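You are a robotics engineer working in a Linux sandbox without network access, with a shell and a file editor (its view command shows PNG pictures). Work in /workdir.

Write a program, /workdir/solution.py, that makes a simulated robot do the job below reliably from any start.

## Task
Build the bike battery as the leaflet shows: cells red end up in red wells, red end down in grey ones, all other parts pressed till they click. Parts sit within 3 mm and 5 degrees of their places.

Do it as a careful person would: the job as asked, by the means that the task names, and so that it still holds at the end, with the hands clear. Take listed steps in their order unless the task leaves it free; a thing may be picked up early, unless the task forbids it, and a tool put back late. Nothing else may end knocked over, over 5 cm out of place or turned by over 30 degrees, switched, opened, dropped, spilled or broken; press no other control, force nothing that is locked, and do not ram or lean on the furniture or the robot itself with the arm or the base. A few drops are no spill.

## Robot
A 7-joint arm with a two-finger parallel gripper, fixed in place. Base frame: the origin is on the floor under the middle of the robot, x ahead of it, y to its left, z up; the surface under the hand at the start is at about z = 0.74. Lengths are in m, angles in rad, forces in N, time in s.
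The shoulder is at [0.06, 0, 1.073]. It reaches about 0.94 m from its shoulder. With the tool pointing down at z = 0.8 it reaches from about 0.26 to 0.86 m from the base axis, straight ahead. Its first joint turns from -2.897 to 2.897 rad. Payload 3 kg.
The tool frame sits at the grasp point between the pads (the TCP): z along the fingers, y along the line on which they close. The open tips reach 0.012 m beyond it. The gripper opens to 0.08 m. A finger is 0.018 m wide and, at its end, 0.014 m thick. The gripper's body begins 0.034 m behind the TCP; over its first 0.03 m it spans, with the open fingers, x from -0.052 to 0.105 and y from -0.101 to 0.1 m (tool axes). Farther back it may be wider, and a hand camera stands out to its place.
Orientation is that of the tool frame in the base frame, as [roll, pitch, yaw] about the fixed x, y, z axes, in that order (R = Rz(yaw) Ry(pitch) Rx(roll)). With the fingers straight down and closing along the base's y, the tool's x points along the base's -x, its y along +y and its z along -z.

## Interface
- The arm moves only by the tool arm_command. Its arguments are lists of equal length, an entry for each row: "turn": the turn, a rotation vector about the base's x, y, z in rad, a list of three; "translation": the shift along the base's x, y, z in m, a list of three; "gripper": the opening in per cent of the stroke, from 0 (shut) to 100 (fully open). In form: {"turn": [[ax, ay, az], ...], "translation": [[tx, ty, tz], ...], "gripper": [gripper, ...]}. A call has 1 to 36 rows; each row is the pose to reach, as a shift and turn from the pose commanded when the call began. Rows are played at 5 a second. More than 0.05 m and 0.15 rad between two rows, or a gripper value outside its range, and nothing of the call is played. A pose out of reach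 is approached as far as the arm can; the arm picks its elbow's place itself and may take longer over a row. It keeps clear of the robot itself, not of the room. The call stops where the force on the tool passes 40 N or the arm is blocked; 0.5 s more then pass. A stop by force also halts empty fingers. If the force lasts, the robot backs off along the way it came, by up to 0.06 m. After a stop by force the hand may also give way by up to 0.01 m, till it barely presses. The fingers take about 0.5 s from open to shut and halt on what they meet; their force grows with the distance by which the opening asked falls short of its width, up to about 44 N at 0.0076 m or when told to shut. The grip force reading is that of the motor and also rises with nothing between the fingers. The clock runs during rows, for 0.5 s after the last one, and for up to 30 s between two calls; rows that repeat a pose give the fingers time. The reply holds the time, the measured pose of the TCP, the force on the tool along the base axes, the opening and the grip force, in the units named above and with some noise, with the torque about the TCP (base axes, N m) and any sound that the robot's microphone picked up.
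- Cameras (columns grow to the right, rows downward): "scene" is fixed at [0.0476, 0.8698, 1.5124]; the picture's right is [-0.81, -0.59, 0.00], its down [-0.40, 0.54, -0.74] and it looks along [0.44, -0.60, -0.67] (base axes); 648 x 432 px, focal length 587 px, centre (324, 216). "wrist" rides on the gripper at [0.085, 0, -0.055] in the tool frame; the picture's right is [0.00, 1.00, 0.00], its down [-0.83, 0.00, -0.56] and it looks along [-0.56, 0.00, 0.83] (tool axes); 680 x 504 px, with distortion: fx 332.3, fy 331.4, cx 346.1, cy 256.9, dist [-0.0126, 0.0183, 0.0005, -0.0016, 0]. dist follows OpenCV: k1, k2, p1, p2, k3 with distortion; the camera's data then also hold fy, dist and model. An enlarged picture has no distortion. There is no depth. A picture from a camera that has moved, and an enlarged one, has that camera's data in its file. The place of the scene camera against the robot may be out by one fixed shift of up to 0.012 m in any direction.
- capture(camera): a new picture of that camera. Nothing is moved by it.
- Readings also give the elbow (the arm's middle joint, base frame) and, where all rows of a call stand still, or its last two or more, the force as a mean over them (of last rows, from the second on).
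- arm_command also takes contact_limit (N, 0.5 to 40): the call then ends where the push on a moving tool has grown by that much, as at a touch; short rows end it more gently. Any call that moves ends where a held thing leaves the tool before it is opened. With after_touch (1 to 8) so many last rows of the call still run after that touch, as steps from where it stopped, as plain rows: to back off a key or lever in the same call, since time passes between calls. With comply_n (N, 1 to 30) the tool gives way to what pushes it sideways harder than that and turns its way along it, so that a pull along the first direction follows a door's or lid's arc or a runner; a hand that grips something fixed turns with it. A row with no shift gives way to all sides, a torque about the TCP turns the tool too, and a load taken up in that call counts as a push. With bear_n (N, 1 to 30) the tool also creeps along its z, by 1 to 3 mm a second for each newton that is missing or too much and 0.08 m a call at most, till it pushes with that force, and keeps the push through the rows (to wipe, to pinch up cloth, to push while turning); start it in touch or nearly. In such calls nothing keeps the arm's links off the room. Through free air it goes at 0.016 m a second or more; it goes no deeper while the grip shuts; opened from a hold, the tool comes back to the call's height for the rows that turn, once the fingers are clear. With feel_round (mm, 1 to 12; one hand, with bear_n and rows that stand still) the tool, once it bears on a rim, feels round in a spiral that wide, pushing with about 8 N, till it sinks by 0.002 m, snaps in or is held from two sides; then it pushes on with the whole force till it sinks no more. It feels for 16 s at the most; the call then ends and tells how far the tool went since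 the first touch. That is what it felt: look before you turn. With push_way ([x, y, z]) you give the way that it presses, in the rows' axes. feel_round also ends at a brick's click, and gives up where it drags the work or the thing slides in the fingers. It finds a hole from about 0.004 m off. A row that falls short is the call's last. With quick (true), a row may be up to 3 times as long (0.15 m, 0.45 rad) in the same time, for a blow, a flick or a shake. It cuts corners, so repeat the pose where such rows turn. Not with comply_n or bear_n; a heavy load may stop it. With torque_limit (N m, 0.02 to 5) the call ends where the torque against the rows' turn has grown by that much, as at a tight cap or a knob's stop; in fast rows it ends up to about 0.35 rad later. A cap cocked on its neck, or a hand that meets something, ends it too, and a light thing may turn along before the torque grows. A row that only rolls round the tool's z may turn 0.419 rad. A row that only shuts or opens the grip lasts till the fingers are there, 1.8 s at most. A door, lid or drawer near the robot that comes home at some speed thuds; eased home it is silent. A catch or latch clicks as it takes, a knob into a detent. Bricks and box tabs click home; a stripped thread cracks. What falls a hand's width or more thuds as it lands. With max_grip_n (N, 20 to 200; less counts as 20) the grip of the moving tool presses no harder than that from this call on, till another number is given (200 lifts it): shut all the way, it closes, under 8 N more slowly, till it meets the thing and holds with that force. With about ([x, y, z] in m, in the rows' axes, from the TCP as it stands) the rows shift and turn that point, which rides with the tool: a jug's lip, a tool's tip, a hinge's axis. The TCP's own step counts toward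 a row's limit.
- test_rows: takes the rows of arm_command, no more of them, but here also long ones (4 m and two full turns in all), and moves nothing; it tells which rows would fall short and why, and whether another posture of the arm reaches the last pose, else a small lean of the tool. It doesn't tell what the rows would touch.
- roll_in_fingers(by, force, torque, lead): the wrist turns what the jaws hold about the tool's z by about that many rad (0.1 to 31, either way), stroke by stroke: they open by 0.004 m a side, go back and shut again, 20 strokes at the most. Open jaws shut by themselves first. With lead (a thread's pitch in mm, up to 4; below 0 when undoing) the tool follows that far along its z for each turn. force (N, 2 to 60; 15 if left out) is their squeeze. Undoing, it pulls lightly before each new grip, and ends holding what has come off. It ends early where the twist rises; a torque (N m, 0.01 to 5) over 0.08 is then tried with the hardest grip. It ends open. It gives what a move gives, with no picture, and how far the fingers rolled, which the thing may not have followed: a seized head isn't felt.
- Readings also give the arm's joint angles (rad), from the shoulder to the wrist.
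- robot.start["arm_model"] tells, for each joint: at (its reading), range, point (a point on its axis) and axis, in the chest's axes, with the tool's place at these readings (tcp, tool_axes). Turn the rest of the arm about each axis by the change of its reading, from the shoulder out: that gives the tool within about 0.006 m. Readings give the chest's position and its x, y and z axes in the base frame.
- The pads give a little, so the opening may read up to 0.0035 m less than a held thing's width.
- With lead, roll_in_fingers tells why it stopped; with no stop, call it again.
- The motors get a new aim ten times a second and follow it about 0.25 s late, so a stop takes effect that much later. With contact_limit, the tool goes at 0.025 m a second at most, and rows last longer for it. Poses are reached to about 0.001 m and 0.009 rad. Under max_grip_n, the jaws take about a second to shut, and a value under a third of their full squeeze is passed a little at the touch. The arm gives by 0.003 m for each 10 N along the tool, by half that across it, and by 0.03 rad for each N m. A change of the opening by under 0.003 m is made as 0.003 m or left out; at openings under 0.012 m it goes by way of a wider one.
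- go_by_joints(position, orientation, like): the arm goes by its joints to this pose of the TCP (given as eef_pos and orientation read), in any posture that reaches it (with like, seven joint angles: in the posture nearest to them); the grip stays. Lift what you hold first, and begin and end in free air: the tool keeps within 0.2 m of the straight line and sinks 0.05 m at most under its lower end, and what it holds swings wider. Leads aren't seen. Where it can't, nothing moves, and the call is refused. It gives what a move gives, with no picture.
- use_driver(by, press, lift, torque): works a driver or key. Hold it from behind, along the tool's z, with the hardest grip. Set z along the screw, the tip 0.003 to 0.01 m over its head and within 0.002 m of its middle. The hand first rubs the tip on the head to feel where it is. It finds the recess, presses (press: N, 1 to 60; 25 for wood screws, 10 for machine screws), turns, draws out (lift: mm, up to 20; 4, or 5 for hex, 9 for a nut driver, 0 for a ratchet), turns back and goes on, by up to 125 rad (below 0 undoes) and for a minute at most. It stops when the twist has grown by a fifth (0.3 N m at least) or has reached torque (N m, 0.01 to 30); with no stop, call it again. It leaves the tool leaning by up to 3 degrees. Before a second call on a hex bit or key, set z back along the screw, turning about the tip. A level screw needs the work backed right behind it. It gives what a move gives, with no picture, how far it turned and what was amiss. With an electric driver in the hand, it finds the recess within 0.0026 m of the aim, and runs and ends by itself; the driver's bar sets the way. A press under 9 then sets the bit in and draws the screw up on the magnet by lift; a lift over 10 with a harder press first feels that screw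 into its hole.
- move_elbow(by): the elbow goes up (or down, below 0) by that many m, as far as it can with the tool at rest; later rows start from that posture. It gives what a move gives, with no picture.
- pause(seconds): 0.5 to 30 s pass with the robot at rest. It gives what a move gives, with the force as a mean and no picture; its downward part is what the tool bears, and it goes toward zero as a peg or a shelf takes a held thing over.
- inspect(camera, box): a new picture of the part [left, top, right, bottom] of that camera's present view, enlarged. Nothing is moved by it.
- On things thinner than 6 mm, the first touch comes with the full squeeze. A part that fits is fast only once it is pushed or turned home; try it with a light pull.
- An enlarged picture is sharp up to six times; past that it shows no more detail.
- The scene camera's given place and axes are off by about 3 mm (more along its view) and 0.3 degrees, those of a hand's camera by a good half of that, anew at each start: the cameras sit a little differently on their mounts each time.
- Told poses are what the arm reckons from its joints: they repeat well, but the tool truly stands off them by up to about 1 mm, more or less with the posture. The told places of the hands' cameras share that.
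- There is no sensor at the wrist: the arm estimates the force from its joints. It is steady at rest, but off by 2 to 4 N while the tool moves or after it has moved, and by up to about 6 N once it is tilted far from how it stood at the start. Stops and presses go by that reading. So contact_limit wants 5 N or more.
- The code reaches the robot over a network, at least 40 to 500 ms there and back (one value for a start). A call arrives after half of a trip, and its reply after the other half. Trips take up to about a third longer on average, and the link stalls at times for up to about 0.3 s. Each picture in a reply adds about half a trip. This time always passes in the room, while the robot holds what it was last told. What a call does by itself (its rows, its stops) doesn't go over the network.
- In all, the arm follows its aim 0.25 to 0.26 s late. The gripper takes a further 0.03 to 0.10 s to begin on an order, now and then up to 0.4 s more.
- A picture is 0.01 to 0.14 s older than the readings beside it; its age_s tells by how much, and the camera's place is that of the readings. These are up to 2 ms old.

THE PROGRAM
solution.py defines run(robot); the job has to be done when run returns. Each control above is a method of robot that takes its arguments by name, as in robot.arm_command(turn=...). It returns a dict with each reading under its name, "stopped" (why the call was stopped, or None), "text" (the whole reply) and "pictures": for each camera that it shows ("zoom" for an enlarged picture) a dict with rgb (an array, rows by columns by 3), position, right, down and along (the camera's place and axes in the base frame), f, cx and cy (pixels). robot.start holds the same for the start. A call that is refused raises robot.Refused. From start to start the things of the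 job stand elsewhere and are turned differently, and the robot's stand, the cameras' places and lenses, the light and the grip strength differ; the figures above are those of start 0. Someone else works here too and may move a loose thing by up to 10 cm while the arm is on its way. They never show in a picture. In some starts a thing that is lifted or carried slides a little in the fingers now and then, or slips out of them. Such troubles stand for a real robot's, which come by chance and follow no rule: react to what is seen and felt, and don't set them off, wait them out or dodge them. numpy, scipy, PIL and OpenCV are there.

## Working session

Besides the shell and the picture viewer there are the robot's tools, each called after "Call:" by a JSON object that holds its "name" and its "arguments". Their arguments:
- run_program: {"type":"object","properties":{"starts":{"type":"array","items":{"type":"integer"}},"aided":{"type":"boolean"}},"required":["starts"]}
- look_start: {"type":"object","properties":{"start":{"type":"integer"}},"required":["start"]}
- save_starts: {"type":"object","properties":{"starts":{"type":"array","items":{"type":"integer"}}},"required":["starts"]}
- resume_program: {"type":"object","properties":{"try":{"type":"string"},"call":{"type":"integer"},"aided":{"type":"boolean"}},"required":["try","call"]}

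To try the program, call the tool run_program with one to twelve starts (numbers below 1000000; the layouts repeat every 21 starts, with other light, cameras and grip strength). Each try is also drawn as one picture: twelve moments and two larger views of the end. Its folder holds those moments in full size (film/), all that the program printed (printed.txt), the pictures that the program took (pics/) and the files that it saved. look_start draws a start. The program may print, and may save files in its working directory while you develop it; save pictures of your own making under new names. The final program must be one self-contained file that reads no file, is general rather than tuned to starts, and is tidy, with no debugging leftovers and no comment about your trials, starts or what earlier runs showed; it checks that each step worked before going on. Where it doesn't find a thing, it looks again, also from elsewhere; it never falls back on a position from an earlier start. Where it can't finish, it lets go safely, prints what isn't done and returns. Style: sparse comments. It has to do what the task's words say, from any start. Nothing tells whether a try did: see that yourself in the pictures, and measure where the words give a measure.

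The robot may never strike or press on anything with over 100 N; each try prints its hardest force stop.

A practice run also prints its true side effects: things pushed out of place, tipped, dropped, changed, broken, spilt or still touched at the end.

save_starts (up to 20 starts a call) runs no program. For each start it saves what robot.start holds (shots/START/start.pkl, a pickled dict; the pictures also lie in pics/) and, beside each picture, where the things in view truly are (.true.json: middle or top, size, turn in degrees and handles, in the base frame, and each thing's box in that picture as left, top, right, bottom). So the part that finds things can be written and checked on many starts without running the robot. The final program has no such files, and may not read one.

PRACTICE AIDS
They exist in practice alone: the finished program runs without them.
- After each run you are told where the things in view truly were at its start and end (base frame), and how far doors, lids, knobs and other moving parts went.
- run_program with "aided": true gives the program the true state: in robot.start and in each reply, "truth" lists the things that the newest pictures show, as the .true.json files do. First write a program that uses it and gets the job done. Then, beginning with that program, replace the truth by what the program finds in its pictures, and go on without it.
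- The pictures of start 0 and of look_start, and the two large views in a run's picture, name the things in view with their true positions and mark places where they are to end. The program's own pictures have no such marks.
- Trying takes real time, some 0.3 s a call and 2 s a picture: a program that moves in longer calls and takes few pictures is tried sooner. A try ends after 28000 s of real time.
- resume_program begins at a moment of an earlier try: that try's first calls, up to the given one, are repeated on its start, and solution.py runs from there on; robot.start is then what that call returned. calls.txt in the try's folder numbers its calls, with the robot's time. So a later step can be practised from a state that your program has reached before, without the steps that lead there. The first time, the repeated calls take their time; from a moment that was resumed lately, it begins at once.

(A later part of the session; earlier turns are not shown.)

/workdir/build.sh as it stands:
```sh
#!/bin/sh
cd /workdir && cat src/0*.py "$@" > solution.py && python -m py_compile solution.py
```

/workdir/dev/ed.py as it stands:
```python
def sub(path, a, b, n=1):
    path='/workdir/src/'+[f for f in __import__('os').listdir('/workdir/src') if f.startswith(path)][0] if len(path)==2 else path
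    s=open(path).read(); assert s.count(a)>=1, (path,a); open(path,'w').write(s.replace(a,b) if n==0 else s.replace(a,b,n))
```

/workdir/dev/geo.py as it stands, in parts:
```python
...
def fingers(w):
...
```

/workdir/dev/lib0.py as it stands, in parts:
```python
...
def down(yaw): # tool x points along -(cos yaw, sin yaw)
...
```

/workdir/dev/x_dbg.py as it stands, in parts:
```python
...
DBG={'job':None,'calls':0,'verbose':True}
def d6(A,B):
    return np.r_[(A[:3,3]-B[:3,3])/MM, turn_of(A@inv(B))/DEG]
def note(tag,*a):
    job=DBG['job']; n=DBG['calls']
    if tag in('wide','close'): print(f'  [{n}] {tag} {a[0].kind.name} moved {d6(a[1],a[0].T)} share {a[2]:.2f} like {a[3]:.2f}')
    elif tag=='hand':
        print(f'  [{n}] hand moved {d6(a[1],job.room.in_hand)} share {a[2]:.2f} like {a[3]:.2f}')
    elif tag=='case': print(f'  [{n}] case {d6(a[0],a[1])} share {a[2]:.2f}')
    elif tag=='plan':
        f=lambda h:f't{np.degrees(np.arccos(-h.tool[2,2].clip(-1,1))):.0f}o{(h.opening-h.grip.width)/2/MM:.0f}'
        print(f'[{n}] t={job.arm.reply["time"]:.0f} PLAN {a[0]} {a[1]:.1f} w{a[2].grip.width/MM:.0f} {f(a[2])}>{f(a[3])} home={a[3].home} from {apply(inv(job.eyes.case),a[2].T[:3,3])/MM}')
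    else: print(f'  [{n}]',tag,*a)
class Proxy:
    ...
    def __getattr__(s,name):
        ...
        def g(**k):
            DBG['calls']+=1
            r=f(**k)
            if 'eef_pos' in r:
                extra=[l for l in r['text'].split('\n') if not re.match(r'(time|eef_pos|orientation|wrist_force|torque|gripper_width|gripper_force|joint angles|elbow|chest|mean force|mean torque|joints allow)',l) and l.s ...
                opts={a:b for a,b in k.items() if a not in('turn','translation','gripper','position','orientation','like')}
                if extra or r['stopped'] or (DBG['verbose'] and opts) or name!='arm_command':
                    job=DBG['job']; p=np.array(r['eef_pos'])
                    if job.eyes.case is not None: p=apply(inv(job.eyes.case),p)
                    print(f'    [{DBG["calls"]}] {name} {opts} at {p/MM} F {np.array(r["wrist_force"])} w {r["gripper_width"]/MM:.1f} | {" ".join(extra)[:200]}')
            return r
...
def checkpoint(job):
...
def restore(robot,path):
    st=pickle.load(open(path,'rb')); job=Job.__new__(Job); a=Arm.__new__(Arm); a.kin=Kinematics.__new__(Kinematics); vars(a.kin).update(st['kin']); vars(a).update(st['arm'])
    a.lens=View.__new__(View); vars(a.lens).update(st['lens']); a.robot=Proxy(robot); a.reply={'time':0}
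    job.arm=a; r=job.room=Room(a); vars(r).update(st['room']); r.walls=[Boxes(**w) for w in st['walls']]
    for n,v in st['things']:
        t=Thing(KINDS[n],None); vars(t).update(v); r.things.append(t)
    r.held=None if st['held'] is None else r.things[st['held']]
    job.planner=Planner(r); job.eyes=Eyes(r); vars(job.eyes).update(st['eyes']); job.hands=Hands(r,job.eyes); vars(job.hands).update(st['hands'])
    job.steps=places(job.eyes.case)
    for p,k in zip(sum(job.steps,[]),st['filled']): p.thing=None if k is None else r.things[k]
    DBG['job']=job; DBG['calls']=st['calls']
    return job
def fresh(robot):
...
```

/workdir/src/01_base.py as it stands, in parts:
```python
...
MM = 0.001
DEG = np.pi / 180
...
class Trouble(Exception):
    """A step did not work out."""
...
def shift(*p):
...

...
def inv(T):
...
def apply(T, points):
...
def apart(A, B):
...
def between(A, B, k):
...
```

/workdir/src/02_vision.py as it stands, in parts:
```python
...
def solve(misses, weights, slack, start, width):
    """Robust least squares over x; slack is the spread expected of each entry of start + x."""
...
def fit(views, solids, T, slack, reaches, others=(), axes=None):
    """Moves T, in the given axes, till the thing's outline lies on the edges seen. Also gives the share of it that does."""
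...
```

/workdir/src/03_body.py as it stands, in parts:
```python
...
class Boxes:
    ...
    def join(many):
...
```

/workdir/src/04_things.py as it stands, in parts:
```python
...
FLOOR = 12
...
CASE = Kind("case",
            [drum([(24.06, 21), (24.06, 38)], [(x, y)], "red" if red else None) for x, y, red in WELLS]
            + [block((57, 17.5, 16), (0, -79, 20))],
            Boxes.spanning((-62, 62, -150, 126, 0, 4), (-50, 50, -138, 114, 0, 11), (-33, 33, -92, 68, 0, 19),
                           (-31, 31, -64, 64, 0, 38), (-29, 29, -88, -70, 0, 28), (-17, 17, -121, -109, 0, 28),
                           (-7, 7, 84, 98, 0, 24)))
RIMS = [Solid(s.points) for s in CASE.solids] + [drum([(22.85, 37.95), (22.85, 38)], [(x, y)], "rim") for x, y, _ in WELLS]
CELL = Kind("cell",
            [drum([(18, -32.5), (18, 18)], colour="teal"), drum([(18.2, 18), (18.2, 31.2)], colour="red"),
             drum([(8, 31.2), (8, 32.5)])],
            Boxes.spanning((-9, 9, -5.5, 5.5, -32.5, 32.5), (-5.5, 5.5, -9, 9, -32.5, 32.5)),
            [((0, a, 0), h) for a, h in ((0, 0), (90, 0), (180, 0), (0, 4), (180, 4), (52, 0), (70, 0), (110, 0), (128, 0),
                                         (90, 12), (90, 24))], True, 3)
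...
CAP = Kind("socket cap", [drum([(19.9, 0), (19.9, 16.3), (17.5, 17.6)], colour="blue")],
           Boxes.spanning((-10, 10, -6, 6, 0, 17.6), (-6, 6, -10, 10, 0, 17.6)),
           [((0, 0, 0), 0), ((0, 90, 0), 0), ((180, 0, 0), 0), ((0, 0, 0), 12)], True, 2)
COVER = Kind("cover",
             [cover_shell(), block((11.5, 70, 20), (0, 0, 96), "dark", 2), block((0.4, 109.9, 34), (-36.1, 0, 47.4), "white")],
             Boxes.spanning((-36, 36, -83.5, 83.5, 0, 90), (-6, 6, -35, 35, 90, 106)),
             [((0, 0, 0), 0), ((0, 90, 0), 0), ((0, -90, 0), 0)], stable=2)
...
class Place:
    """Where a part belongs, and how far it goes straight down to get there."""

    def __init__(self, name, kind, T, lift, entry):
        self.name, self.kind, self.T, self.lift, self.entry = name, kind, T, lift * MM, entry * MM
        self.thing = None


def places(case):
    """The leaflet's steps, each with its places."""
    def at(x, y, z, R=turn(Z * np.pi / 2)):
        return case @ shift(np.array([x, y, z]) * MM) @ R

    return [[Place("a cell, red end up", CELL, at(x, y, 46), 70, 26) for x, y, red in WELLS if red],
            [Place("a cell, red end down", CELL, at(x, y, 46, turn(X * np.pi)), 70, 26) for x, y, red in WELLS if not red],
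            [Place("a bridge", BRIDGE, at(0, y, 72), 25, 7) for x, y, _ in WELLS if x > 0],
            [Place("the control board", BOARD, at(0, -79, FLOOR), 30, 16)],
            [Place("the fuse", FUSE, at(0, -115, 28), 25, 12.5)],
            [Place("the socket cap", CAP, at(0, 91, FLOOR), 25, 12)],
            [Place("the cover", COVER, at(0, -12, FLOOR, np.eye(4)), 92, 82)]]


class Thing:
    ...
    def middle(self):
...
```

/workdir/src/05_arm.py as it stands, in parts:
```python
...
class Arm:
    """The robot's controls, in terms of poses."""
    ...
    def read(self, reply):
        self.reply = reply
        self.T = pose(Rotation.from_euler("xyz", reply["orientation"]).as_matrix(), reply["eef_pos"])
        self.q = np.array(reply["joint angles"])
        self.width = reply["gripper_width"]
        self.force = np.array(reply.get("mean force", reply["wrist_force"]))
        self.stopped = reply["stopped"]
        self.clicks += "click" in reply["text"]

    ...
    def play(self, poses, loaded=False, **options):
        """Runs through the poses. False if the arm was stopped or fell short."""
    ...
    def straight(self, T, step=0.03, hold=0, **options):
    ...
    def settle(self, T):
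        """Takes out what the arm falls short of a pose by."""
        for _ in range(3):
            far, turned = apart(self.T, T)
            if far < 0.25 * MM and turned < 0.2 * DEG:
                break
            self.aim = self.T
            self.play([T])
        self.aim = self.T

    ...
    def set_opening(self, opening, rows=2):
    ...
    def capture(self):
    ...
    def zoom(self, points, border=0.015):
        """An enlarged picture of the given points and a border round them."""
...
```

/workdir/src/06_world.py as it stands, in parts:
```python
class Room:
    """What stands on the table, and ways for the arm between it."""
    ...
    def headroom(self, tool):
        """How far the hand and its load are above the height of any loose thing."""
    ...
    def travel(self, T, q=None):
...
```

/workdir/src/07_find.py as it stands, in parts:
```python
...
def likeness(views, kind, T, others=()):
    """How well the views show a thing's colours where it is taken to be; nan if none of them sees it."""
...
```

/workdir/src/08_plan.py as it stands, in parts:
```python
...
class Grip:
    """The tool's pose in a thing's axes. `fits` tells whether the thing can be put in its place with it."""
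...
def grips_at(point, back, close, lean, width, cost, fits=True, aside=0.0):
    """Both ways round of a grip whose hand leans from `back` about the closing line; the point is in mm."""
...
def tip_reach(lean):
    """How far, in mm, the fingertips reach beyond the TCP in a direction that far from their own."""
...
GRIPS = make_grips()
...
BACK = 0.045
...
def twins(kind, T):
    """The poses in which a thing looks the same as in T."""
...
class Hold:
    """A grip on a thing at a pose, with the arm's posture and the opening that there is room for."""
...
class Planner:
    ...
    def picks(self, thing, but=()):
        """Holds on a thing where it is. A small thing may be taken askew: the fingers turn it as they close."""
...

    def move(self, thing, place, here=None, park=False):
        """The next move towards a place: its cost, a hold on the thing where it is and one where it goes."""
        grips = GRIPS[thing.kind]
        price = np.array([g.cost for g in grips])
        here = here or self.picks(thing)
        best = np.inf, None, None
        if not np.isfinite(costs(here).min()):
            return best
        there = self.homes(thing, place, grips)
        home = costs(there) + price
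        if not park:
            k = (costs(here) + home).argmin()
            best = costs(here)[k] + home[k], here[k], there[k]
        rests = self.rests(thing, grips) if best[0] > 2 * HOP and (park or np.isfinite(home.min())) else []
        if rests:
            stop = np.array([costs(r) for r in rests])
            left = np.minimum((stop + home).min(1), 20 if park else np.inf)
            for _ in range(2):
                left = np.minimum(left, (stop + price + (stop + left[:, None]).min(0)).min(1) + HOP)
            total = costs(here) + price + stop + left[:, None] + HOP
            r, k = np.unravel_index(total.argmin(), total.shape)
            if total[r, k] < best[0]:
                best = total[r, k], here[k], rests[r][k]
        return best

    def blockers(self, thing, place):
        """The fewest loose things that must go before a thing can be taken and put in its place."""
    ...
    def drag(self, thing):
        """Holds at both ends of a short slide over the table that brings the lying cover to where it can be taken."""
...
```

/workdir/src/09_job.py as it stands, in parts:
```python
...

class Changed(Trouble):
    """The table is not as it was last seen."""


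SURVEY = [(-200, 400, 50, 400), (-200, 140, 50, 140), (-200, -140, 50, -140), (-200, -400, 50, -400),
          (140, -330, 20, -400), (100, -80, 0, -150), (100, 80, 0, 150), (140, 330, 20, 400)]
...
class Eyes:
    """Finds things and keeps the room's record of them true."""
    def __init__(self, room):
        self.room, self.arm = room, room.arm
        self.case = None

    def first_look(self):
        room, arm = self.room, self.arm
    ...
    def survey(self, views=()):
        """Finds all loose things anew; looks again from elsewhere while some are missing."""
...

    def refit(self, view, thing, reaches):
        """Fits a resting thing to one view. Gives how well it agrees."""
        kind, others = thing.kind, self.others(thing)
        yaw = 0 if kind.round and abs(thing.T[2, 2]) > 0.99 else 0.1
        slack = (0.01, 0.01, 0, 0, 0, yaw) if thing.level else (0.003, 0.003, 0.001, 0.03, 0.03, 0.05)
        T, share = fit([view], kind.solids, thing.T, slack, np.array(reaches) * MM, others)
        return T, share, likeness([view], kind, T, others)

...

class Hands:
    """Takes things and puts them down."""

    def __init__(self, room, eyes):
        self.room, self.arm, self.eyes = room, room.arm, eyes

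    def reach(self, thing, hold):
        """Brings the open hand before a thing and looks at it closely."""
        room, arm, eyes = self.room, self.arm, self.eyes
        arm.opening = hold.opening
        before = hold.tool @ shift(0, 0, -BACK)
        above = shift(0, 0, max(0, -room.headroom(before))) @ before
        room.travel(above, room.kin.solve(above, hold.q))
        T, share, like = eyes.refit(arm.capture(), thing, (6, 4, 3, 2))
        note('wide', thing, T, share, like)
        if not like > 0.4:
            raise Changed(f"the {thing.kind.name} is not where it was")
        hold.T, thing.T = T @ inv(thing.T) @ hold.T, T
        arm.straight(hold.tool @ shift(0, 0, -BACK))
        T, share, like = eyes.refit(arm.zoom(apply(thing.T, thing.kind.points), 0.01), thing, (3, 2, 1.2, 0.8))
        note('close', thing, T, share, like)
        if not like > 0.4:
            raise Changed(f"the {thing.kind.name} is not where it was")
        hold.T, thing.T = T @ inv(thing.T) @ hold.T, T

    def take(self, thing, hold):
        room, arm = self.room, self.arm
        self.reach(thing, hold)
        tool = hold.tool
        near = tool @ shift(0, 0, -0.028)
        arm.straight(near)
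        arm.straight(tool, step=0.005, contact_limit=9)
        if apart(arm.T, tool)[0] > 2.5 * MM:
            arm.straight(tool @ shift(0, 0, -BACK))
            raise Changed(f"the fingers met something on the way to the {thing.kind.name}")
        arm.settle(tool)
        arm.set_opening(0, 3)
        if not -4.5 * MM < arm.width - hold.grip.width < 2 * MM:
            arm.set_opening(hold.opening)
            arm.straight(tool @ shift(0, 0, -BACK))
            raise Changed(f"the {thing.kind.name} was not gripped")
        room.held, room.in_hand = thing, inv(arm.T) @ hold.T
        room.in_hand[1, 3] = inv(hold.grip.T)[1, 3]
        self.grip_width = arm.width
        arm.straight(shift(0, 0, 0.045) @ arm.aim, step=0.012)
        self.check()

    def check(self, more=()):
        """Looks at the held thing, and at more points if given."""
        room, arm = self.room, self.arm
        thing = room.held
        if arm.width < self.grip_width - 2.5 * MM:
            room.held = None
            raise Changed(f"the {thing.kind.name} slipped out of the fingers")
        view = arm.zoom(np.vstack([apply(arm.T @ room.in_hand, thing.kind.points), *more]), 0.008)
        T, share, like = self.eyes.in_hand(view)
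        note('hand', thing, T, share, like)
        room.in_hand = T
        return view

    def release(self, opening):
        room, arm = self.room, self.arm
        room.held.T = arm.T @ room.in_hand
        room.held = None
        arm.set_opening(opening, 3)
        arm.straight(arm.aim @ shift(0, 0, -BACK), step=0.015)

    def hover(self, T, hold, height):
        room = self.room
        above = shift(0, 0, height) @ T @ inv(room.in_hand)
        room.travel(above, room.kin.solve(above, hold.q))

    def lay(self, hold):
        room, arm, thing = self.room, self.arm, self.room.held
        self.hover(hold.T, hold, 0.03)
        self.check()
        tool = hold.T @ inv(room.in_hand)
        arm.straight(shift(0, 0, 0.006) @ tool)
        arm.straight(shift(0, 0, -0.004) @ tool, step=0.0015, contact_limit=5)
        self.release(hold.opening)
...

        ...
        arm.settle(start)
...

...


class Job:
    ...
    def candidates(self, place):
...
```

```bash
cd /workdir; cat > /tmp/e.py <<'EOF'
exec(open('/workdir/dev/ed.py').read())
sub('04','at(0, y, 72)','at(0, y, 73.2)')
sub('04','at(0, -79, FLOOR)','at(0, -79, 14)')
sub('05','self.clicks += "click" in reply["text"]','self.clicks += any(sound in reply["text"].partition("heard:")[2] for sound in ("snap", "click"))')
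EOF
python /tmp/e.py
cat > dev/x3.py <<'EOF'
def run(robot):
    job=restore(robot,'/workdir/runs/011_start0/ck401.pkl')
    arm=job.arm
    place=job.steps[5][0]
    thing=job.candidates(place)[0]
    cost,here,there=job.planner.move(thing,place)
    job.hands.reach(thing,here)
    tool=here.tool
    arm.straight(tool,step=0.01); arm.settle(tool)
    for w in (0.024,0.02,0.016,0.0):
        arm.set_opening(w,3); print(w,arm.width,arm.reply['gripper_force'],arm.reply['text'][-100:])
        arm.zoom(apply(thing.T,CAP.points))
    arm.straight(shift(0,0,0.04)@arm.aim,step=0.01); print(arm.width)
    arm.zoom(apply(shift(0,0,0.04)@thing.T,CAP.points))
EOF
./build.sh dev/x_dbg.py dev/x3.py; cat dev/tile.py
```

```text
import sys, cv2, numpy as np, os
def tile(files,cols,out='/workdir/v/a.png',size=(680,504)):
    ims=[]
    for f in files:
        im=cv2.imread(f) if isinstance(f,str) else f
        im=cv2.resize(im,size,interpolation=cv2.INTER_AREA if im.shape[1]>size[0] else cv2.INTER_CUBIC)
        if isinstance(f,str): cv2.putText(im,os.path.basename(f)[:-4],(4,16),0,0.55,(255,0,255),2)
        ims.append(im)
    while len(ims)%cols: ims.append(np.zeros_like(ims[0]))
    cv2.imwrite(out,np.vstack([np.hstack(ims[i:i+cols]) for i in range(0,len(ims),cols)]))
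if __name__=='__main__':
    w=int(sys.argv[3])
    tile(sys.argv[4:],int(sys.argv[2]),'/workdir/v/'+sys.argv[1]+'.png',(w,w*504//680))
```

Call:
{"name": "resume_program", "arguments": {"try": "011_start0", "call": 401}}

```text
start 0: the program ran to its end; ended at 697 s after 18 calls; force stops 0; side effects: ebike cap is still touched; picture: runs/012_start0/film.png
truly, at the start (base frame, m): battery cell middle [0.434, 0.574, 0.772], turned -21.0 degrees; battery cell middle [0.591, 0.678, 0.772], turned 74.0 degrees; battery cell middle [0.516, 0.519, 0.776], turned -13.0 degrees; battery cell middle [0.564, 0.521, 0.776], turned 24.0 degrees; battery cell middle [0.374, 0.441, 0.772], turned 147.0 degrees; battery cell middle [0.566, 0.473, 0.776], turned 98.0 degrees; battery cell middle [0.52, 0.423, 0.776], turned 135.0 degrees; battery cell middle [0.568, 0.425, 0.776], turned 172.0 degrees; battery cell middle [0.38, 0.275, 0.772], turned -13.0 degrees; battery cell middle [0.57, 0.377, 0.776], turned -114.0 degrees; cell bridge middle [0.686, 0.22, 0.751], turned -91.0 degrees; cell bridge middle [0.675, 0.146, 0.751], turned -58.0 degrees; cell bridge middle [0.481, -0.027, 0.751], turned -49.0 degrees; cell bridge middle [0.668, 0.059, 0.751], turned 161.0 degrees; cell bridge middle [0.632, -0.29, 0.751], turned -87.0 degrees; control board middle [0.683, -0.045, 0.776], turned -101.0 degrees
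truly, at the end (base frame, m): battery cell middle [0.56, 0.218, 0.786], turned -57.0 degrees; battery cell middle [0.521, 0.244, 0.786], turned -58.0 degrees; battery cell middle [0.522, 0.218, 0.786], turned 59.0 degrees; battery cell middle [0.56, 0.244, 0.786], turned 94.0 degrees; battery cell middle [0.522, 0.192, 0.786], turned -94.0 degrees; battery cell middle [0.56, 0.192, 0.786], turned 34.0 degrees; battery cell middle [0.522, 0.166, 0.786], turned 124.0 degrees; battery cell middle [0.559, 0.166, 0.786], turned -63.0 degrees; battery cell middle [0.522, 0.14, 0.786], turned -68.0 degrees; cell bridge middle [0.541, 0.166, 0.825], turned -89.0 degrees; cell bridge middle [0.541, 0.14, 0.825], turned -90.0 degrees; cell bridge middle [0.481, -0.027, 0.751], turned -49.0 degrees; cell bridge middle [0.668, 0.059, 0.751], turned 161.0 degrees; control board middle [0.541, 0.113, 0.782], turned -90.0 degrees; plug-in fuse middle [0.54, 0.077, 0.772], turned -89.0 degrees; socket cap middle [0.409, 0.078, 0.789], turned -55.0 degrees
  [403] wide socket cap moved [-0.43 -0.02  0.    0.    0.    0.  ] share 1.00 like 1.00
  [405] close socket cap moved [ 0.11 -0.26  0.    0.    0.    0.  ] share 1.00 like 1.00
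0.024 0.0241 0.0 hest position: [0.0, 0.0001, 1.0728]
chest axes: [[1.0, 0.0, 0.0], [0.0, 1.0, 0.0], [0.0, 0.0, 1.0]]
0.02 0.0204 0.0 hest position: [0.0, 0.0001, 1.0728]
chest axes: [[1.0, 0.0, 0.0], [0.0, 1.0, 0.0], [0.0, 0.0, 1.0]]
0.016 0.0177 6.1 hest position: [0.0, 0.0001, 1.0728]
chest axes: [[1.0, 0.0, 0.0], [0.0, 1.0, 0.0], [0.0, 0.0, 1.0]]
0.0 0.0133 40.1 hest position: [0.0, 0.0001, 1.0728]
chest axes: [[1.0, 0.0, 0.0], [0.0, 1.0, 0.0], [0.0, 0.0, 1.0]]
0.0133
```

```bash
cd /workdir; ls runs/012_start0/pics/*.png; python dev/tile.py a 3 500 runs/012_start0/pics/*zoom.png
```

```text
runs/012_start0/pics/451_wrist.png
runs/012_start0/pics/453_zoom.png
runs/012_start0/pics/460_zoom.png
runs/012_start0/pics/462_zoom.png
runs/012_start0/pics/464_zoom.png
runs/012_start0/pics/466_zoom.png
runs/012_start0/pics/468_zoom.png
```

View /workdir/v/a.png

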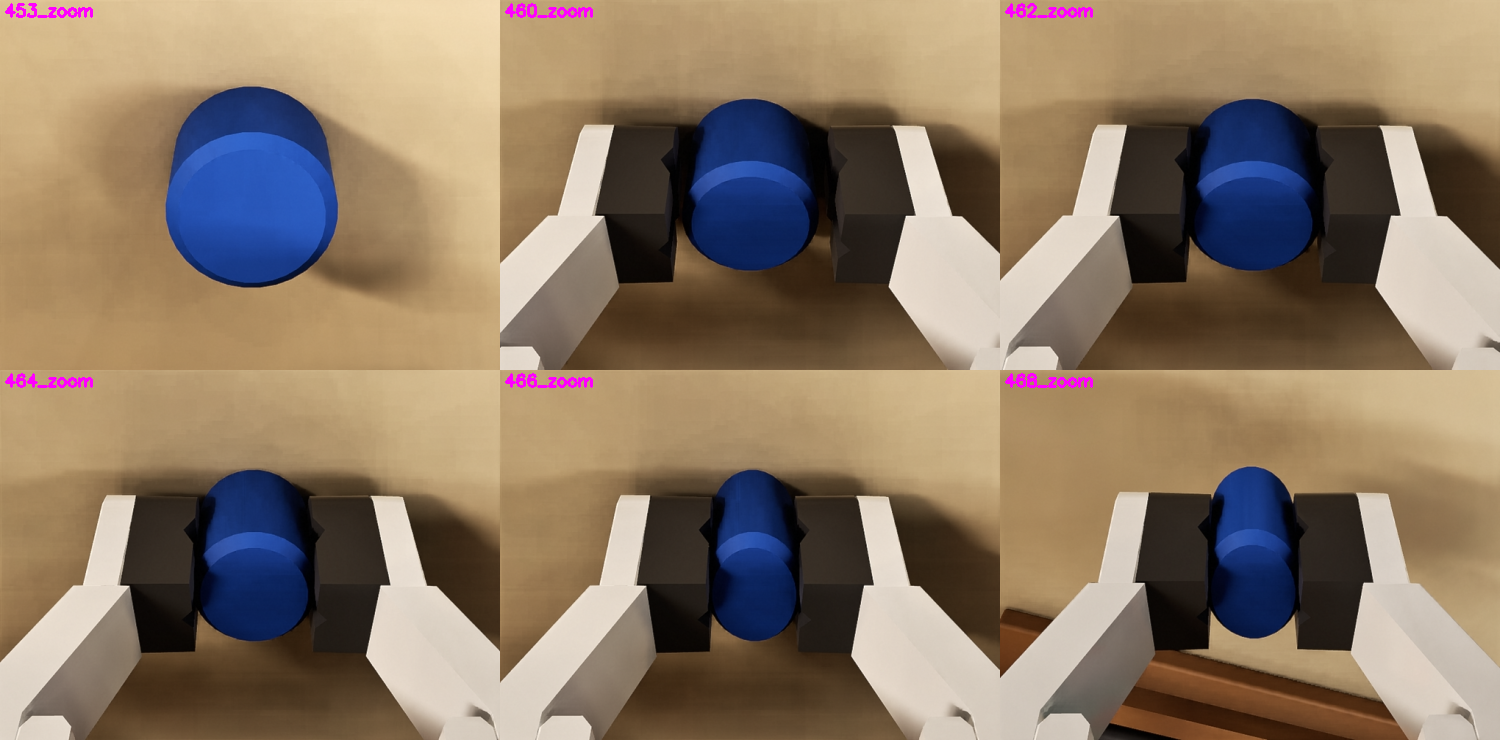

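```bash
cd /workdir; cat > /tmp/e.py <<'EOF'
exec(open('/workdir/dev/ed.py').read())
s=open('/workdir/src/09_job.py').read()
head=s[:s.index('class Hands:')]
tail='''class Hands:
    """Takes things and puts them down."""

    def __init__(self, room, eyes, planner):
        self.room, self.arm, self.eyes, self.planner = room, room.arm, eyes, planner
        self.grip_width = 0.0

    def reach(self, thing, hold):
        """Brings the open hand before a thing and looks at it closely."""
        room, arm = self.room, self.arm
        arm.opening = hold.opening
        before = hold.tool @ shift(0, 0, -BACK)
        above = shift(0, 0, max(0, -room.headroom(before))) @ before
        room.travel(above, room.kin.solve(above, hold.q))
        was = thing.T
        self.eyes.confirm(arm.capture(), thing, (6, 4, 3, 2))
        hold.T, was = thing.T @ inv(was) @ hold.T, thing.T
        self.move(hold.tool @ shift(0, 0, -BACK))
        self.eyes.confirm(arm.zoom(apply(thing.T, thing.kind.points), 0.01), thing, (3, 2, 1.2, 0.8))
        hold.T = thing.T @ inv(was) @ hold.T

    def move(self, T, step=0.03):
        self.arm.straight(T, step)
        self.feel()
        if self.arm.stopped:
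            raise Trouble(f"the arm was stopped ({self.arm.stopped})")

    def feel(self):
        thing = self.room.held
        if thing and self.arm.width < self.grip_width - (1.2 if thing.kind is CAP else 2) * MM:
            thing.T, self.room.held = self.arm.T @ self.room.in_hand, None
            raise Trouble(f"the {thing.kind.name} slipped out of the fingers")

    def take(self, thing, hold):
        room, arm = self.room, self.arm
        self.reach(thing, hold)
        tool = hold.tool
        self.move(tool @ shift(0, 0, -0.028))
        arm.straight(tool, step=0.005, contact_limit=9)
        if apart(arm.T, tool)[0] > 2.5 * MM:
            arm.straight(tool @ shift(0, 0, -BACK))
            raise Trouble(f"the fingers met something on the way to the {thing.kind.name}")
        arm.settle(tool)
        arm.set_opening(hold.grip.width - 0.0045 if thing.kind is CAP else 0, 3)
        note('grip', arm.width / MM, arm.reply["gripper_force"])
        if not -3.7 * MM < arm.width - hold.grip.width < 2 * MM or arm.width < MM:
            arm.set_opening(hold.opening)
            arm.straight(tool @ shift(0, 0, -BACK))
            raise Trouble(f"the {thing.kind.name} was not gripped")
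        room.held, room.in_hand = thing, inv(arm.T) @ hold.T
        room.in_hand[1, 3] = inv(hold.grip.T)[1, 3]
        self.grip_width, self.eyes.gripped = arm.width, room.in_hand
        self.move(shift(0, 0, 0.045) @ arm.aim, 0.012)
        self.check()

    def check(self, more=()):
        """Looks at the held thing, and at more points if given."""
        room, arm = self.room, self.arm
        self.feel()
        view = arm.zoom(np.vstack([apply(arm.T @ room.in_hand, room.held.kind.points), *more]), 0.008)
        self.eyes.in_hand(view)
        return view

    def slid(self, hold):
        far, turned = apart(inv(self.room.in_hand), hold.grip.T)
        return far > 2.5 * MM or turned > 4 * DEG

    def release(self, opening):
        room, arm = self.room, self.arm
        room.held.T = arm.T @ room.in_hand
        room.held = None
        arm.set_opening(opening, 3)
        arm.straight(arm.aim @ shift(0, 0, -BACK), step=0.015)

    def hover(self, hold, height):
        room = self.room
        above = shift(0, 0, height) @ hold.T @ inv(room.in_hand)
        room.travel(above, room.kin.solve(above, hold.q))

    def lay(self, hold):
        """Sets the held thing down. False if it has slid in the fingers on the way."""
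        room, arm, thing = self.room, self.arm, self.room.held
        self.hover(hold, 0.03)
        self.check()
        if self.slid(hold):
            return False
        tool = hold.T @ inv(room.in_hand)
        self.move(shift(0, 0, 0.007) @ tool)
        arm.straight(shift(0, 0, -0.005) @ tool, step=0.0015, contact_limit=5)
        self.release(hold.opening)
        thing.T = shift(0, 0, hold.T[2, 3] - thing.T[2, 3]) @ thing.T
        thing.level = True
        return True

    def fit_in(self, hold, place, search):
        """Puts the held thing in its place. False if it is still in the hand."""
        room, arm, eyes, thing = self.room, self.arm, self.eyes, self.room.held
        self.hover(hold, place.lift)
        rims = apply(eyes.case, CASE.points[::20])
        view = self.check([rims[np.linalg.norm(rims - place.T[:3, 3], axis=1) < 0.06]])
        if self.slid(hold):
            return False
        tool = eyes.case_in(view) @ inv(eyes.case) @ hold.T @ inv(room.in_hand)
        start = shift(0, 0, place.entry + 0.005) @ tool
        self.move(start, 0.015)
        arm.settle(start)
        clicks = arm.clicks
        if not self.lower(tool, place, search):
            self.feel()
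            self.move(shift(0, 0, place.lift) @ tool, 0.01)
            return False
        if thing.kind is not CELL:
            self.press(clicks, tool[2, 3] - 0.003)
        self.release(hold.opening)
        thing.T = place.T
        if thing.kind is not CELL and arm.clicks == clicks:
            self.press_on(thing)
        thing.placed, place.thing = True, thing
        return True

    def lower(self, tool, place, search):
        """Goes down till the thing rests on something, and tells whether it is inside its seat."""
        arm = self.arm
        inside = tool[2, 3] + place.play
        arm.straight(shift(0, 0, -0.003) @ tool, step=0.003, contact_limit=7)
        note('touch', d6(arm.T, tool), arm.force)
        self.feel()
        if arm.T[2, 3] > inside and search:
            arm.play([arm.aim] * 3, bear_n=10, feel_round=4, push_way=[0, 0, -1])
            arm.aim = arm.T
            arm.straight(shift(0, 0, tool[2, 3] - 0.003 - arm.T[2, 3]) @ arm.T, step=0.003, contact_limit=7)
            note('felt', d6(arm.T, tool), arm.force)
        return arm.T[2, 3] < inside

    def press(self, clicks, floor):
        """Pushes straight down, harder and harder, till a click is heard; the hand yields to the sides."""
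        arm = self.arm
        idle = arm.force
        for _ in range(16):
            if arm.clicks > clicks or arm.T[2, 3] < floor:
                break
            aside = (arm.force - idle)[:2] * 0.15 * MM
            step = 0.0025 if arm.force[2] < 32 else 0.007
            if not arm.play([shift(*aside, -step) @ arm.aim] * 3, loaded=True):
                break
            note('press', (arm.T[2, 3] - floor) / MM - 3, arm.force, arm.clicks - clicks)
        arm.play([arm.T], loaded=True)
        arm.aim = arm.T

    def press_on(self, thing):
        """Presses a part home with the shut fingers."""
        room, arm = self.room, self.arm
        holds = self.planner.holds(twins(thing.kind, thing.T), PRESSES[thing.kind], [thing], sides=((0, 0),))
        hold = min(holds, key=lambda h: h.cost + (h.grip.cost if h.grip else 0))
        if hold.grip is None:
            raise Trouble(f"the {thing.kind.name} cannot be pressed")
        arm.opening = 0
        above = shift(0, 0, 0.025) @ hold.tool
        room.travel(above, room.kin.solve(above, hold.q))
        arm.settle(above)
        clicks = arm.clicks
        arm.straight(shift(0, 0, -0.003) @ hold.tool, step=0.003, contact_limit=7)
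        self.press(clicks, hold.tool[2, 3] - 0.003)
        arm.straight(above)
        if arm.clicks == clicks:
            raise Trouble(f"the {thing.kind.name} did not click")

    def slide(self, thing, here, there):
        """Draws a lying thing over the table with the fingertips."""
        arm = self.arm
        way = there.T @ inv(here.T)
        self.reach(thing, here)
        self.move(shift(0, 0, 0.012) @ here.tool)
        arm.straight(shift(0, 0, -0.006) @ here.tool, step=0.002, contact_limit=5)
        start = arm.T
        arm.straight(way @ start, step=0.005, bear_n=5, push_way=[0, 0, -1])
        thing.T = arm.T @ inv(start) @ thing.T
        arm.aim = arm.T
        self.move(shift(0, 0, 0.04) @ arm.T)
        self.eyes.confirm(arm.capture(), thing, (14, 10, 6, 4, 3, 2))

    def withdraw(self):
        """Lifts the hand out from between the things."""
        arm = self.arm
        arm.aim = arm.T
        if self.room.held is None:
            arm.set_opening(max(arm.opening, arm.width + 0.006))
        arm.straight(shift(0, 0, np.clip(0.03 - self.room.headroom(arm.T), 0.02, 0.12)) @ arm.T, step=0.015)


class Job:
    def __init__(self, robot):
        self.arm = Arm(robot)
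        self.room = Room(self.arm)
        self.planner = Planner(self.room)
        self.eyes = Eyes(self.room)
        self.hands = Hands(self.room, self.eyes, self.planner)
        self.steps = []

    def candidates(self, place):
        loose = [t for t in self.room.things if t.kind is place.kind and not t.placed]
        right = [t for t in loose if place.kind is not CELL or t.T[2, 2] * place.T[2, 2] > -0.3]
        return sorted(right or loose, key=lambda t: np.linalg.norm(t.middle() - place.T[:3, 3]))

    def place_of(self, thing):
        return next(p for step in self.steps for p in step if p.kind is thing.kind and p.thing is None)

    def advance(self, place):
        """One move that brings a place nearer to being filled: of its part, or of a thing in the way."""
        things = self.candidates(place)
        if not things:
            raise Trouble(f"{place.name} was not found")
        if any(self.shift_thing(thing, place) for thing in things):
            return
        for thing in things:
            for other in self.planner.blockers(thing, place) or [thing]:
                if other is not thing and self.shift_thing(other, self.place_of(other), park=True):
                    return
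                if other.kind is COVER:
                    cost, here, there = self.planner.drag(other)
                    if np.isfinite(cost):
                        note('plan', 'drag', cost, here, there)
                        return self.hands.slide(other, here, there)
        raise Trouble(f"no way was found to put {place.name} in its place")

    def shift_thing(self, thing, place, park=False):
        """Takes a thing to its place or to where it can be gripped better. False if there is no way to."""
        hands = self.hands
        cost, here, there = self.planner.move(thing, place, park=park)
        if not np.isfinite(cost):
            return False
        note('plan', place.name, cost, here, there)
        hands.take(thing, here)
        for attempt in range(7):
            if hands.slid(there) or attempt == 4:
                grip = Grip(inv(self.room.in_hand), there.grip.width, 0, there.grip.fits)
                cost, _, there = self.planner.move(thing, place, grip, park or attempt >= 4)
                if not np.isfinite(cost):
                    break
                note('plan', 'again', cost, there, there)
            if hands.fit_in(there, place, attempt > 0) if there.home else hands.lay(there):
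                return True
        raise Trouble(f"the {thing.kind.name} could not be put down")

    def work(self):
        for step in self.steps:
            for place in step:
                troubles = 0
                while place.thing is None:
                    checkpoint(self)
                    try:
                        self.advance(place)
                    except Trouble as trouble:
                        print(trouble)
                        troubles += 1
                        if troubles > 2:
                            raise
                        try:
                            self.hands.feel()
                        except Trouble:
                            pass
                        self.hands.withdraw()
                        self.eyes.survey()
'''
open('/workdir/src/09_job.py','w').write(head+tail)
s=open('/workdir/src/09_job.py').read()
a=s.index('    def refit(self'); b=s.index('class Hands:')
s=s[:a]+'''    def confirm(self, view, thing, reaches):
        """Fits a resting thing to one view."""
        kind, others = thing.kind, self.others(thing)
        yaw = 0 if kind.round and abs(thing.T[2, 2]) > 0.99 else 0.1
        slack = (0.01, 0.01, 0, 0, 0, yaw) if thing.level else (0.003, 0.003, 0.001, 0.03, 0.03, 0.05)
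        T, share = fit([view], kind.solids, thing.T, slack, np.array(reaches) * MM, others)
        like = likeness([view], kind, T, others)
        note('wide' if reaches[0] > 3 else 'close', thing, T, share, like, view)
        if not like > 0.3:
            raise Trouble(f"the {kind.name} is not where it was")
        thing.T = T

    def in_hand(self, view):
        """Fits the held thing, which can slide and pivot between the pads."""
        room = self.room
        kind = room.held.kind
        T, share = fit([view], kind.solids, view.hand @ self.gripped, (0.002, 0.0004, 0.002, 0.01, 0.05, 0.01),
                       np.array([5, 4, 3, 2, 1.2, 0.8]) * MM, (), view.hand)
        note('hand', room.held, inv(view.hand) @ T, share, likeness([view], kind, T), view)
        if kind not in (CELL, CAP, COVER):
            room.in_hand = inv(view.hand) @ T

    def case_in(self, view):
        """The case as it shows in one close view, which takes out the arm's error at this posture."""
        room = self.room
        others = [(t.kind.solids, t.T) for t in room.things if t.placed] + [(room.held.kind.solids, view.hand @ room.in_hand)]
        T, share = fit([view], RIMS, self.case, (0.0005, 0.0005, 0.0003, 0, 0, 0.002), np.array([2, 1.5, 1, 0.7]) * MM, others)
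        note('case', T, self.case, share)
        return T


'''+s[b:]
s=s.replace("        self.case = None\n","        self.case = None\n        self.gripped = np.eye(4)\n")
s=s.replace('''class Changed(Trouble):
    """The table is not as it was last seen."""


''','')
open('/workdir/src/09_job.py','w').write(s)
sub('05','''        for _ in range(3):
            far, turned = apart(self.T, T)
            if far < 0.25 * MM and turned < 0.2 * DEG:
                break
            self.aim = self.T
            self.play([T])
''','''        for _ in range(2):
            far, turned = apart(self.T, T)
            if far < 0.4 * MM and turned < 0.3 * DEG:
                break
            self.aim = self.T
            self.play([between(self.T, T, 0.7)])
''')
sub('04','''    """Where a part belongs, and how far it goes straight down to get there."""

    def __init__(self, name, kind, T, lift, entry):
        self.name, self.kind, self.T, self.lift, self.entry = name, kind, T, lift * MM, entry * MM
''','''    """Where a part belongs, with the heights over that where it hovers, enters its seat and is surely inside."""

    def __init__(self, name, kind, T, lift, entry, play):
        self.name, self.kind, self.T = name, kind, T
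        self.lift, self.entry, self.play = lift * MM, entry * MM, play * MM
''')
sub('04','70, 26)','70, 26, 12)',0)
sub('04','25, 7)','25, 6, 3.3)')
sub('04','30, 16)','30, 14, 7)')
sub('04','25, 12.5)','25, 12.5, 8)')
sub('04','25, 12)','25, 12, 8)')
sub('04','92, 82)','92, 82, 5)')
sub('08','''ASKEW =''','''PRESSES = {kind: [g for lean in (-30, -15, 0, 15, 30) for g in grips_at(Z * (kind.points[:, 2].max() / MM + tip_reach(lean)),
                                                                        Z, Y, lean, 0, abs(lean) / 15)] for kind in GRIPS}
ASKEW =''')
sub('08','''    def move(self, thing, place, here=None, park=False):
        """The next move towards a place: its cost, a hold on the thing where it is and one where it goes."""
        grips = GRIPS[thing.kind]
        price = np.array([g.cost for g in grips])
        here = here or self.picks(thing)
''','''    def move(self, thing, place, held=None, park=False):
        """The next move towards a place: its cost, a hold on the thing where it is and one where it goes."""
        grips = GRIPS[thing.kind] + ([held] if held else [])
        price = np.array([g.cost for g in grips])
        here = [Hold(0 if g is held else np.inf) for g in grips] if held else self.picks(thing)
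''')
# debug harness
s=open('/workdir/dev/x_dbg.py').read()
s=s.replace("def note(tag,*a):\n    job=DBG['job']; n=DBG['calls']\n","""def record(tag,thing,view):
    job=DBG['job']; r=job.room
    v={k:x for k,x in vars(view).items() if k not in('rgb','scores','hidden')}
    v['png']=cv2.imencode('.png',(view.rgb*255).round().astype(np.uint8))[1]
    with open('fits.pkl','ab') as f:
        pickle.dump(dict(tag=tag,n=DBG['calls'],view=v,index=r.things.index(thing),things=[(t.kind.name,{k:x for k,x in vars(t).items() if k!='kind'}) for t in r.things],
            in_hand=r.in_hand,gripped=job.eyes.gripped,case=job.eyes.case,table=r.table,edges=r.edges),f)
def note(tag,*a):
    job=DBG['job']; n=DBG['calls']
    if tag in('wide','close','hand'): record(tag,a[0],a[4])
""")
s=s.replace("d6(a[1],job.room.in_hand)","d6(a[1],job.eyes.gripped)")
s=s.replace("job.hands=Hands(r,job.eyes)","job.hands=Hands(r,job.eyes,job.planner)")
s=s.replace("(DBG['verbose'] and opts)","(opts and 'contact_limit' not in opts)").replace("""{" ".join(extra)[:200]}""","""{" ".join(extra).replace("the force on the tool changed by as much as was asked; the commanded pose now lies on the","touch")[:260]}""")
open('/workdir/dev/x_dbg.py','w').write(s)
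EOF
python /tmp/e.py
cat > dev/x1.py <<'EOF'
def run(robot):
    job=fresh(robot)
    try:
        job.work(); checkpoint(job)
    finally:
        print('.\n'*60+'END',sum(p.thing is not None for s in job.steps for p in s))
EOF
./build.sh dev/x_dbg.py dev/x1.py
```

```text
(no output)
```

Call:
{"name": "run_program", "arguments": {"starts": [0,2]}}

```text
start 0: the program ran to its end; ended at 926 s after 489 calls; force stops 0; side effects: none; picture: runs/013_start0/film.png
truly, at the start (base frame, m): battery cell middle [0.434, 0.574, 0.772], turned -21.0 degrees; battery cell middle [0.591, 0.678, 0.772], turned 74.0 degrees; battery cell middle [0.516, 0.519, 0.776], turned -13.0 degrees; battery cell middle [0.564, 0.521, 0.776], turned 24.0 degrees; battery cell middle [0.374, 0.441, 0.772], turned 147.0 degrees; battery cell middle [0.566, 0.473, 0.776], turned 98.0 degrees; battery cell middle [0.52, 0.423, 0.776], turned 135.0 degrees; battery cell middle [0.568, 0.425, 0.776], turned 172.0 degrees; battery cell middle [0.38, 0.275, 0.772], turned -13.0 degrees; battery cell middle [0.57, 0.377, 0.776], turned -114.0 degrees; cell bridge middle [0.686, 0.22, 0.751], turned -91.0 degrees; cell bridge middle [0.675, 0.146, 0.751], turned -58.0 degrees; cell bridge middle [0.481, -0.027, 0.751], turned -49.0 degrees; cell bridge middle [0.668, 0.059, 0.751], turned 161.0 degrees; cell bridge middle [0.632, -0.29, 0.751], turned -87.0 degrees; control board middle [0.683, -0.045, 0.776], turned -101.0 degrees
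truly, at the end (base frame, m): plug-in fuse middle [0.54, 0.077, 0.773], turned -90.0 degrees; socket cap middle [0.54, 0.283, 0.763], turned 16.0 degrees; battery hood middle [0.54, 0.18, 0.808], turned 90.0 degrees; battery base middle [0.54, 0.18, 0.762], turned -90.0 degrees; parts holder middle [0.677, -0.075, 0.751], turned -101.0 degrees; cell holder middle [0.542, 0.472, 0.752], turned -87.0 degrees; leaflet middle [0.878, 0.151, 0.873], turned -95.0 degrees
eard: snap
  [435] press 0.7006932769166889 [-1.88 -1.56 18.77] 1
[438] t=806 PLAN drag 5.1 w34 t20o2>t20o2 home=False from [235.28 294.67  35.95]
  [440] wide cover moved [ 0.    0.09  0.    0.    0.   -0.04] share 0.66 like 0.77
  [442] close cover moved [0.19 0.04 0.   0.   0.   0.01] share 0.64 like 0.78
    [444] arm_command {'contact_limit': 5} at [198.72 320.76  86.63] F [-0.7  1.2  1.6] w 36.0 | stopped in row 10: touch row's line, as far along as the tool got
    [445] arm_command {'bear_n': 5, 'push_way': [0, 0, -1]} at [182.82 313.57  86.93] F [4.2 3.9 5.2] w 36.0 | 
  [447] wide cover moved [ -6.02 -14.61   0.    -0.    -0.   -18.05] share 0.84 like 0.84
[447] t=834 PLAN the cover 5.2 w70 t30o5>t60o5 home=False from [220.37 287.17  36.39]
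  [449] wide cover moved [-0.36 -1.26  0.    0.    0.    0.09] share 0.87 like 0.91
  [451] close cover moved [ 0.02  0.38  0.   -0.    0.    0.11] share 0.88 like 0.91
  [456] grip 70.0 44.5
  [458] hand moved [-0.22  0.31  0.56 -0.41 -0.25 -0.19] share 0.90 like 0.91
  [460] hand moved [-0.65  0.28  1.93 -0.4  -0.98 -0.06] share 0.25 like 0.56
    [462] arm_command {'contact_limit': 5} at [ -51.5  -455.64  105.63] F [-2.3  1.2  1.2] w 70.0 | stopped in row 7: touch row's line, as far along as the tool got
[464] t=871 PLAN the cover 0.0 w12 t0o8>t0o8 home=True from [ -51.12 -455.46    0.  ]
    [467] go_by_joints {} at [ -51.8  -456.04  147.83] F [-0.8  0.7 -0.1] w 27.2 | 
  [468] wide cover moved [ 1.63  5.45  0.   -0.   -0.    1.39] share 0.79 like 0.97
  [470] close cover moved [ 0.05 -0.11  0.   -0.   -0.    0.04] share 0.60 like 0.97
  [473] grip 11.6 44.2
  [475] hand moved [-0.    0.04 -1.1   0.04 -0.21  0.02] share 0.65 like 1.00
  [478] hand moved [ 0.45  0.2  -0.8  -0.06  0.13  0.01] share 0.71 like 1.00
  [478] case [0. 0. 0. 0. 0. 0.] share 0.00
    [482] arm_command {'contact_limit': 7} at [  0.45 -12.68 118.43] F [0.2 1.2 1.5] w 11.6 | stopped in row 31: touch row's line, as far along as the tool got
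  [482] touch [ 0.49 -0.31  3.3  -0.16  0.23 -0.28] [0.2 1.2 1.5]
  [483] press 3.1988922778942745 [-0.65  0.91  5.5 ] 0
  [484] press 3.1988922778942745 [-0.34  1.45  9.66] 0
  [485] press 3.0988922778942856 [-0.82 -0.25 16.22] 0
    [486] arm_command {} at [  0.36 -12.48 116.83] F [-2.5  1.4 19.3] w 11.6 | heard: snap
  [486] press 1.6988922778943287 [-2.59  1.42 19.19] 1
.
.
.
.
.
.
.
.
.
.
.
.
.
.
.
.
.
.
.
.
.
.
.
.
.
.
.
.
.
.
.
.
.
.
.
.
.
.
.
.
.
.
.
.
.
.
.
.
.
.
.
.
.
.
.
.
.
.
.
.
END 19

start 2: the program ran to its end; ended at 781 s after 495 calls; force stops 0; side effects: none; picture: runs/013_start2/film.png
truly, at the start (base frame, m): battery cell middle [0.719, 0.233, 0.772], turned 35.0 degrees; battery cell middle [0.851, 0.054, 0.772], turned -84.0 degrees; battery cell middle [0.674, 0.114, 0.776], turned -62.0 degrees; battery cell middle [0.708, 0.079, 0.776], turned -25.0 degrees; battery cell middle [0.64, 0.08, 0.776], turned 12.0 degrees; battery cell middle [0.673, 0.046, 0.776], turned 49.0 degrees; battery cell middle [0.606, 0.047, 0.776], turned 86.0 degrees; battery cell middle [0.639, 0.013, 0.776], turned 123.0 degrees; battery cell middle [0.39, -0.153, 0.772], turned 144.0 degrees; battery cell middle [0.605, -0.021, 0.776], turned -163.0 degrees; cell bridge middle [0.467, -0.614, 0.751], turned -163.0 degrees; cell bridge middle [0.254, -0.285, 0.751], turned 49.0 degrees; cell bridge middle [0.3, -0.476, 0.751], turned 89.0 degrees; cell bridge middle [0.217, -0.584, 0.751], turned 7.0 degrees; cell bridge middle [0.172, -0.367, 0.751], turned -29.0 degrees; control board middle [0.528, -0.395, 0.776], turned -149.0 degrees
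truly, at the end (base frame, m): plug-in fuse middle [0.436, -0.257, 0.773], turned -135.0 degrees; battery hood middle [0.509, -0.184, 0.808], turned 45.0 degrees; battery base middle [0.509, -0.184, 0.762], turned -135.0 degrees; parts holder middle [0.502, -0.41, 0.751], turned -149.0 degrees; cell holder middle [0.657, 0.063, 0.752], turned -136.0 degrees; leaflet middle [0.707, -0.488, 0.873], turned -133.0 degrees
 arm_command {'bear_n': 10, 'feel_round': 4, 'push_way': [0, 0, -1]} at [-1.08 91.88 31.38] F [-0.6 -1.7 -0.4] w 18.9 | the tool went since the first touch: [-0.0016, 0.0003, -0.0074] heard: snap stopped in row 3: it sank and bears again, or is held from two sides; the commanded pose is now the measured one
    [446] arm_command {'contact_limit': 7} at [-1.08 91.88 31.38] F [-1.  -1.3 -0.1] w 18.9 | stopped in row 2: touch row's line, as far along as the tool got
  [446] felt [-1.13  0.41  1.4   0.04  0.04  0.08] [-1.  -1.3 -0.1]
[449] t=701 PLAN the cover 5.4 w70 t15o5>t75o5 home=False from [193.89 275.34  35.95]
    [452] go_by_joints {} at [243.1  172.09 103.78] F [-0.7 -1.1 -2.5] w 79.8 | 
  [453] wide cover moved [-0.32  0.64  0.   -0.    0.    0.12] share 1.00 like 0.90
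  [455] close cover moved [-0.3   0.02  0.   -0.   -0.    0.05] share 1.00 like 0.91
  [460] grip 69.9 45.9
  [462] hand moved [-0.52 -0.53  0.01  0.14 -0.41 -0.27] share 0.99 like 0.90
  [465] hand moved [-2.25 -0.35  2.45 -0.1  -2.45 -0.23] share 0.39 like 0.59
    [467] arm_command {'contact_limit': 5} at [  47.94 -364.68  103.88] F [-1.9 -1.  -2.8] w 69.9 | stopped in row 8: touch row's line, as far along as the tool got
[469] t=737 PLAN the cover 0.0 w12 t0o8>t0o8 home=True from [  47.79 -363.65    0.  ]
  [471] wide cover moved [-0.25 -0.72  0.    0.   -0.   -0.17] share 0.82 like 1.00
  [473] close cover moved [-0.08  0.33  0.   -0.    0.    0.09] share 0.84 like 1.00
  [478] grip 11.7 46.5
  [480] hand moved [-0.2   0.57 -1.34 -0.22 -0.53 -0.11] share 0.81 like 1.00
    [482] go_by_joints {} at [ -0.27 -11.43 206.68] F [ 0.8  1.2 -3.4] w 11.7 | 
  [483] hand moved [-0.1   0.52 -0.78 -0.19  0.39 -0.11] share 0.73 like 1.00
  [483] case [0. 0. 0. 0. 0. 0.] share 0.00
    [487] arm_command {'contact_limit': 7} at [ -0.34 -11.64 118.08] F [-1.1 -0.2 -2.7] w 11.7 | stopped in row 30: touch row's line, as far along as the tool got
  [487] touch [ 0.05  0.19  2.9   0.09 -0.19  0.01] [-1.1 -0.2 -2.7]
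  [488] press 2.7016980663072703 [-0.38 -0.76  1.46] 0
  [489] press 2.6016980663072813 [-0.2  -0.63  6.2 ] 0
  [490] press 2.5016980663072923 [-1.72 -0.36 14.9 ] 0
  [491] press 2.3016980663072033 [-2.04 -0.25 19.96] 0
    [492] arm_command {} at [ -0.69 -11.29 116.78] F [-4.  -0.3 26. ] w 11.7 | heard: snap
  [492] press 1.6016980663072804 [-4.24 -0.33 26.01] 1
.
.
.
.
.
.
.
.
.
.
.
.
.
.
.
.
.
.
.
.
.
.
.
.
.
.
.
.
.
.
.
.
.
.
.
.
.
.
.
.
.
.
.
.
.
.
.
.
.
.
.
.
.
.
.
.
.
.
.
.
END 19
```

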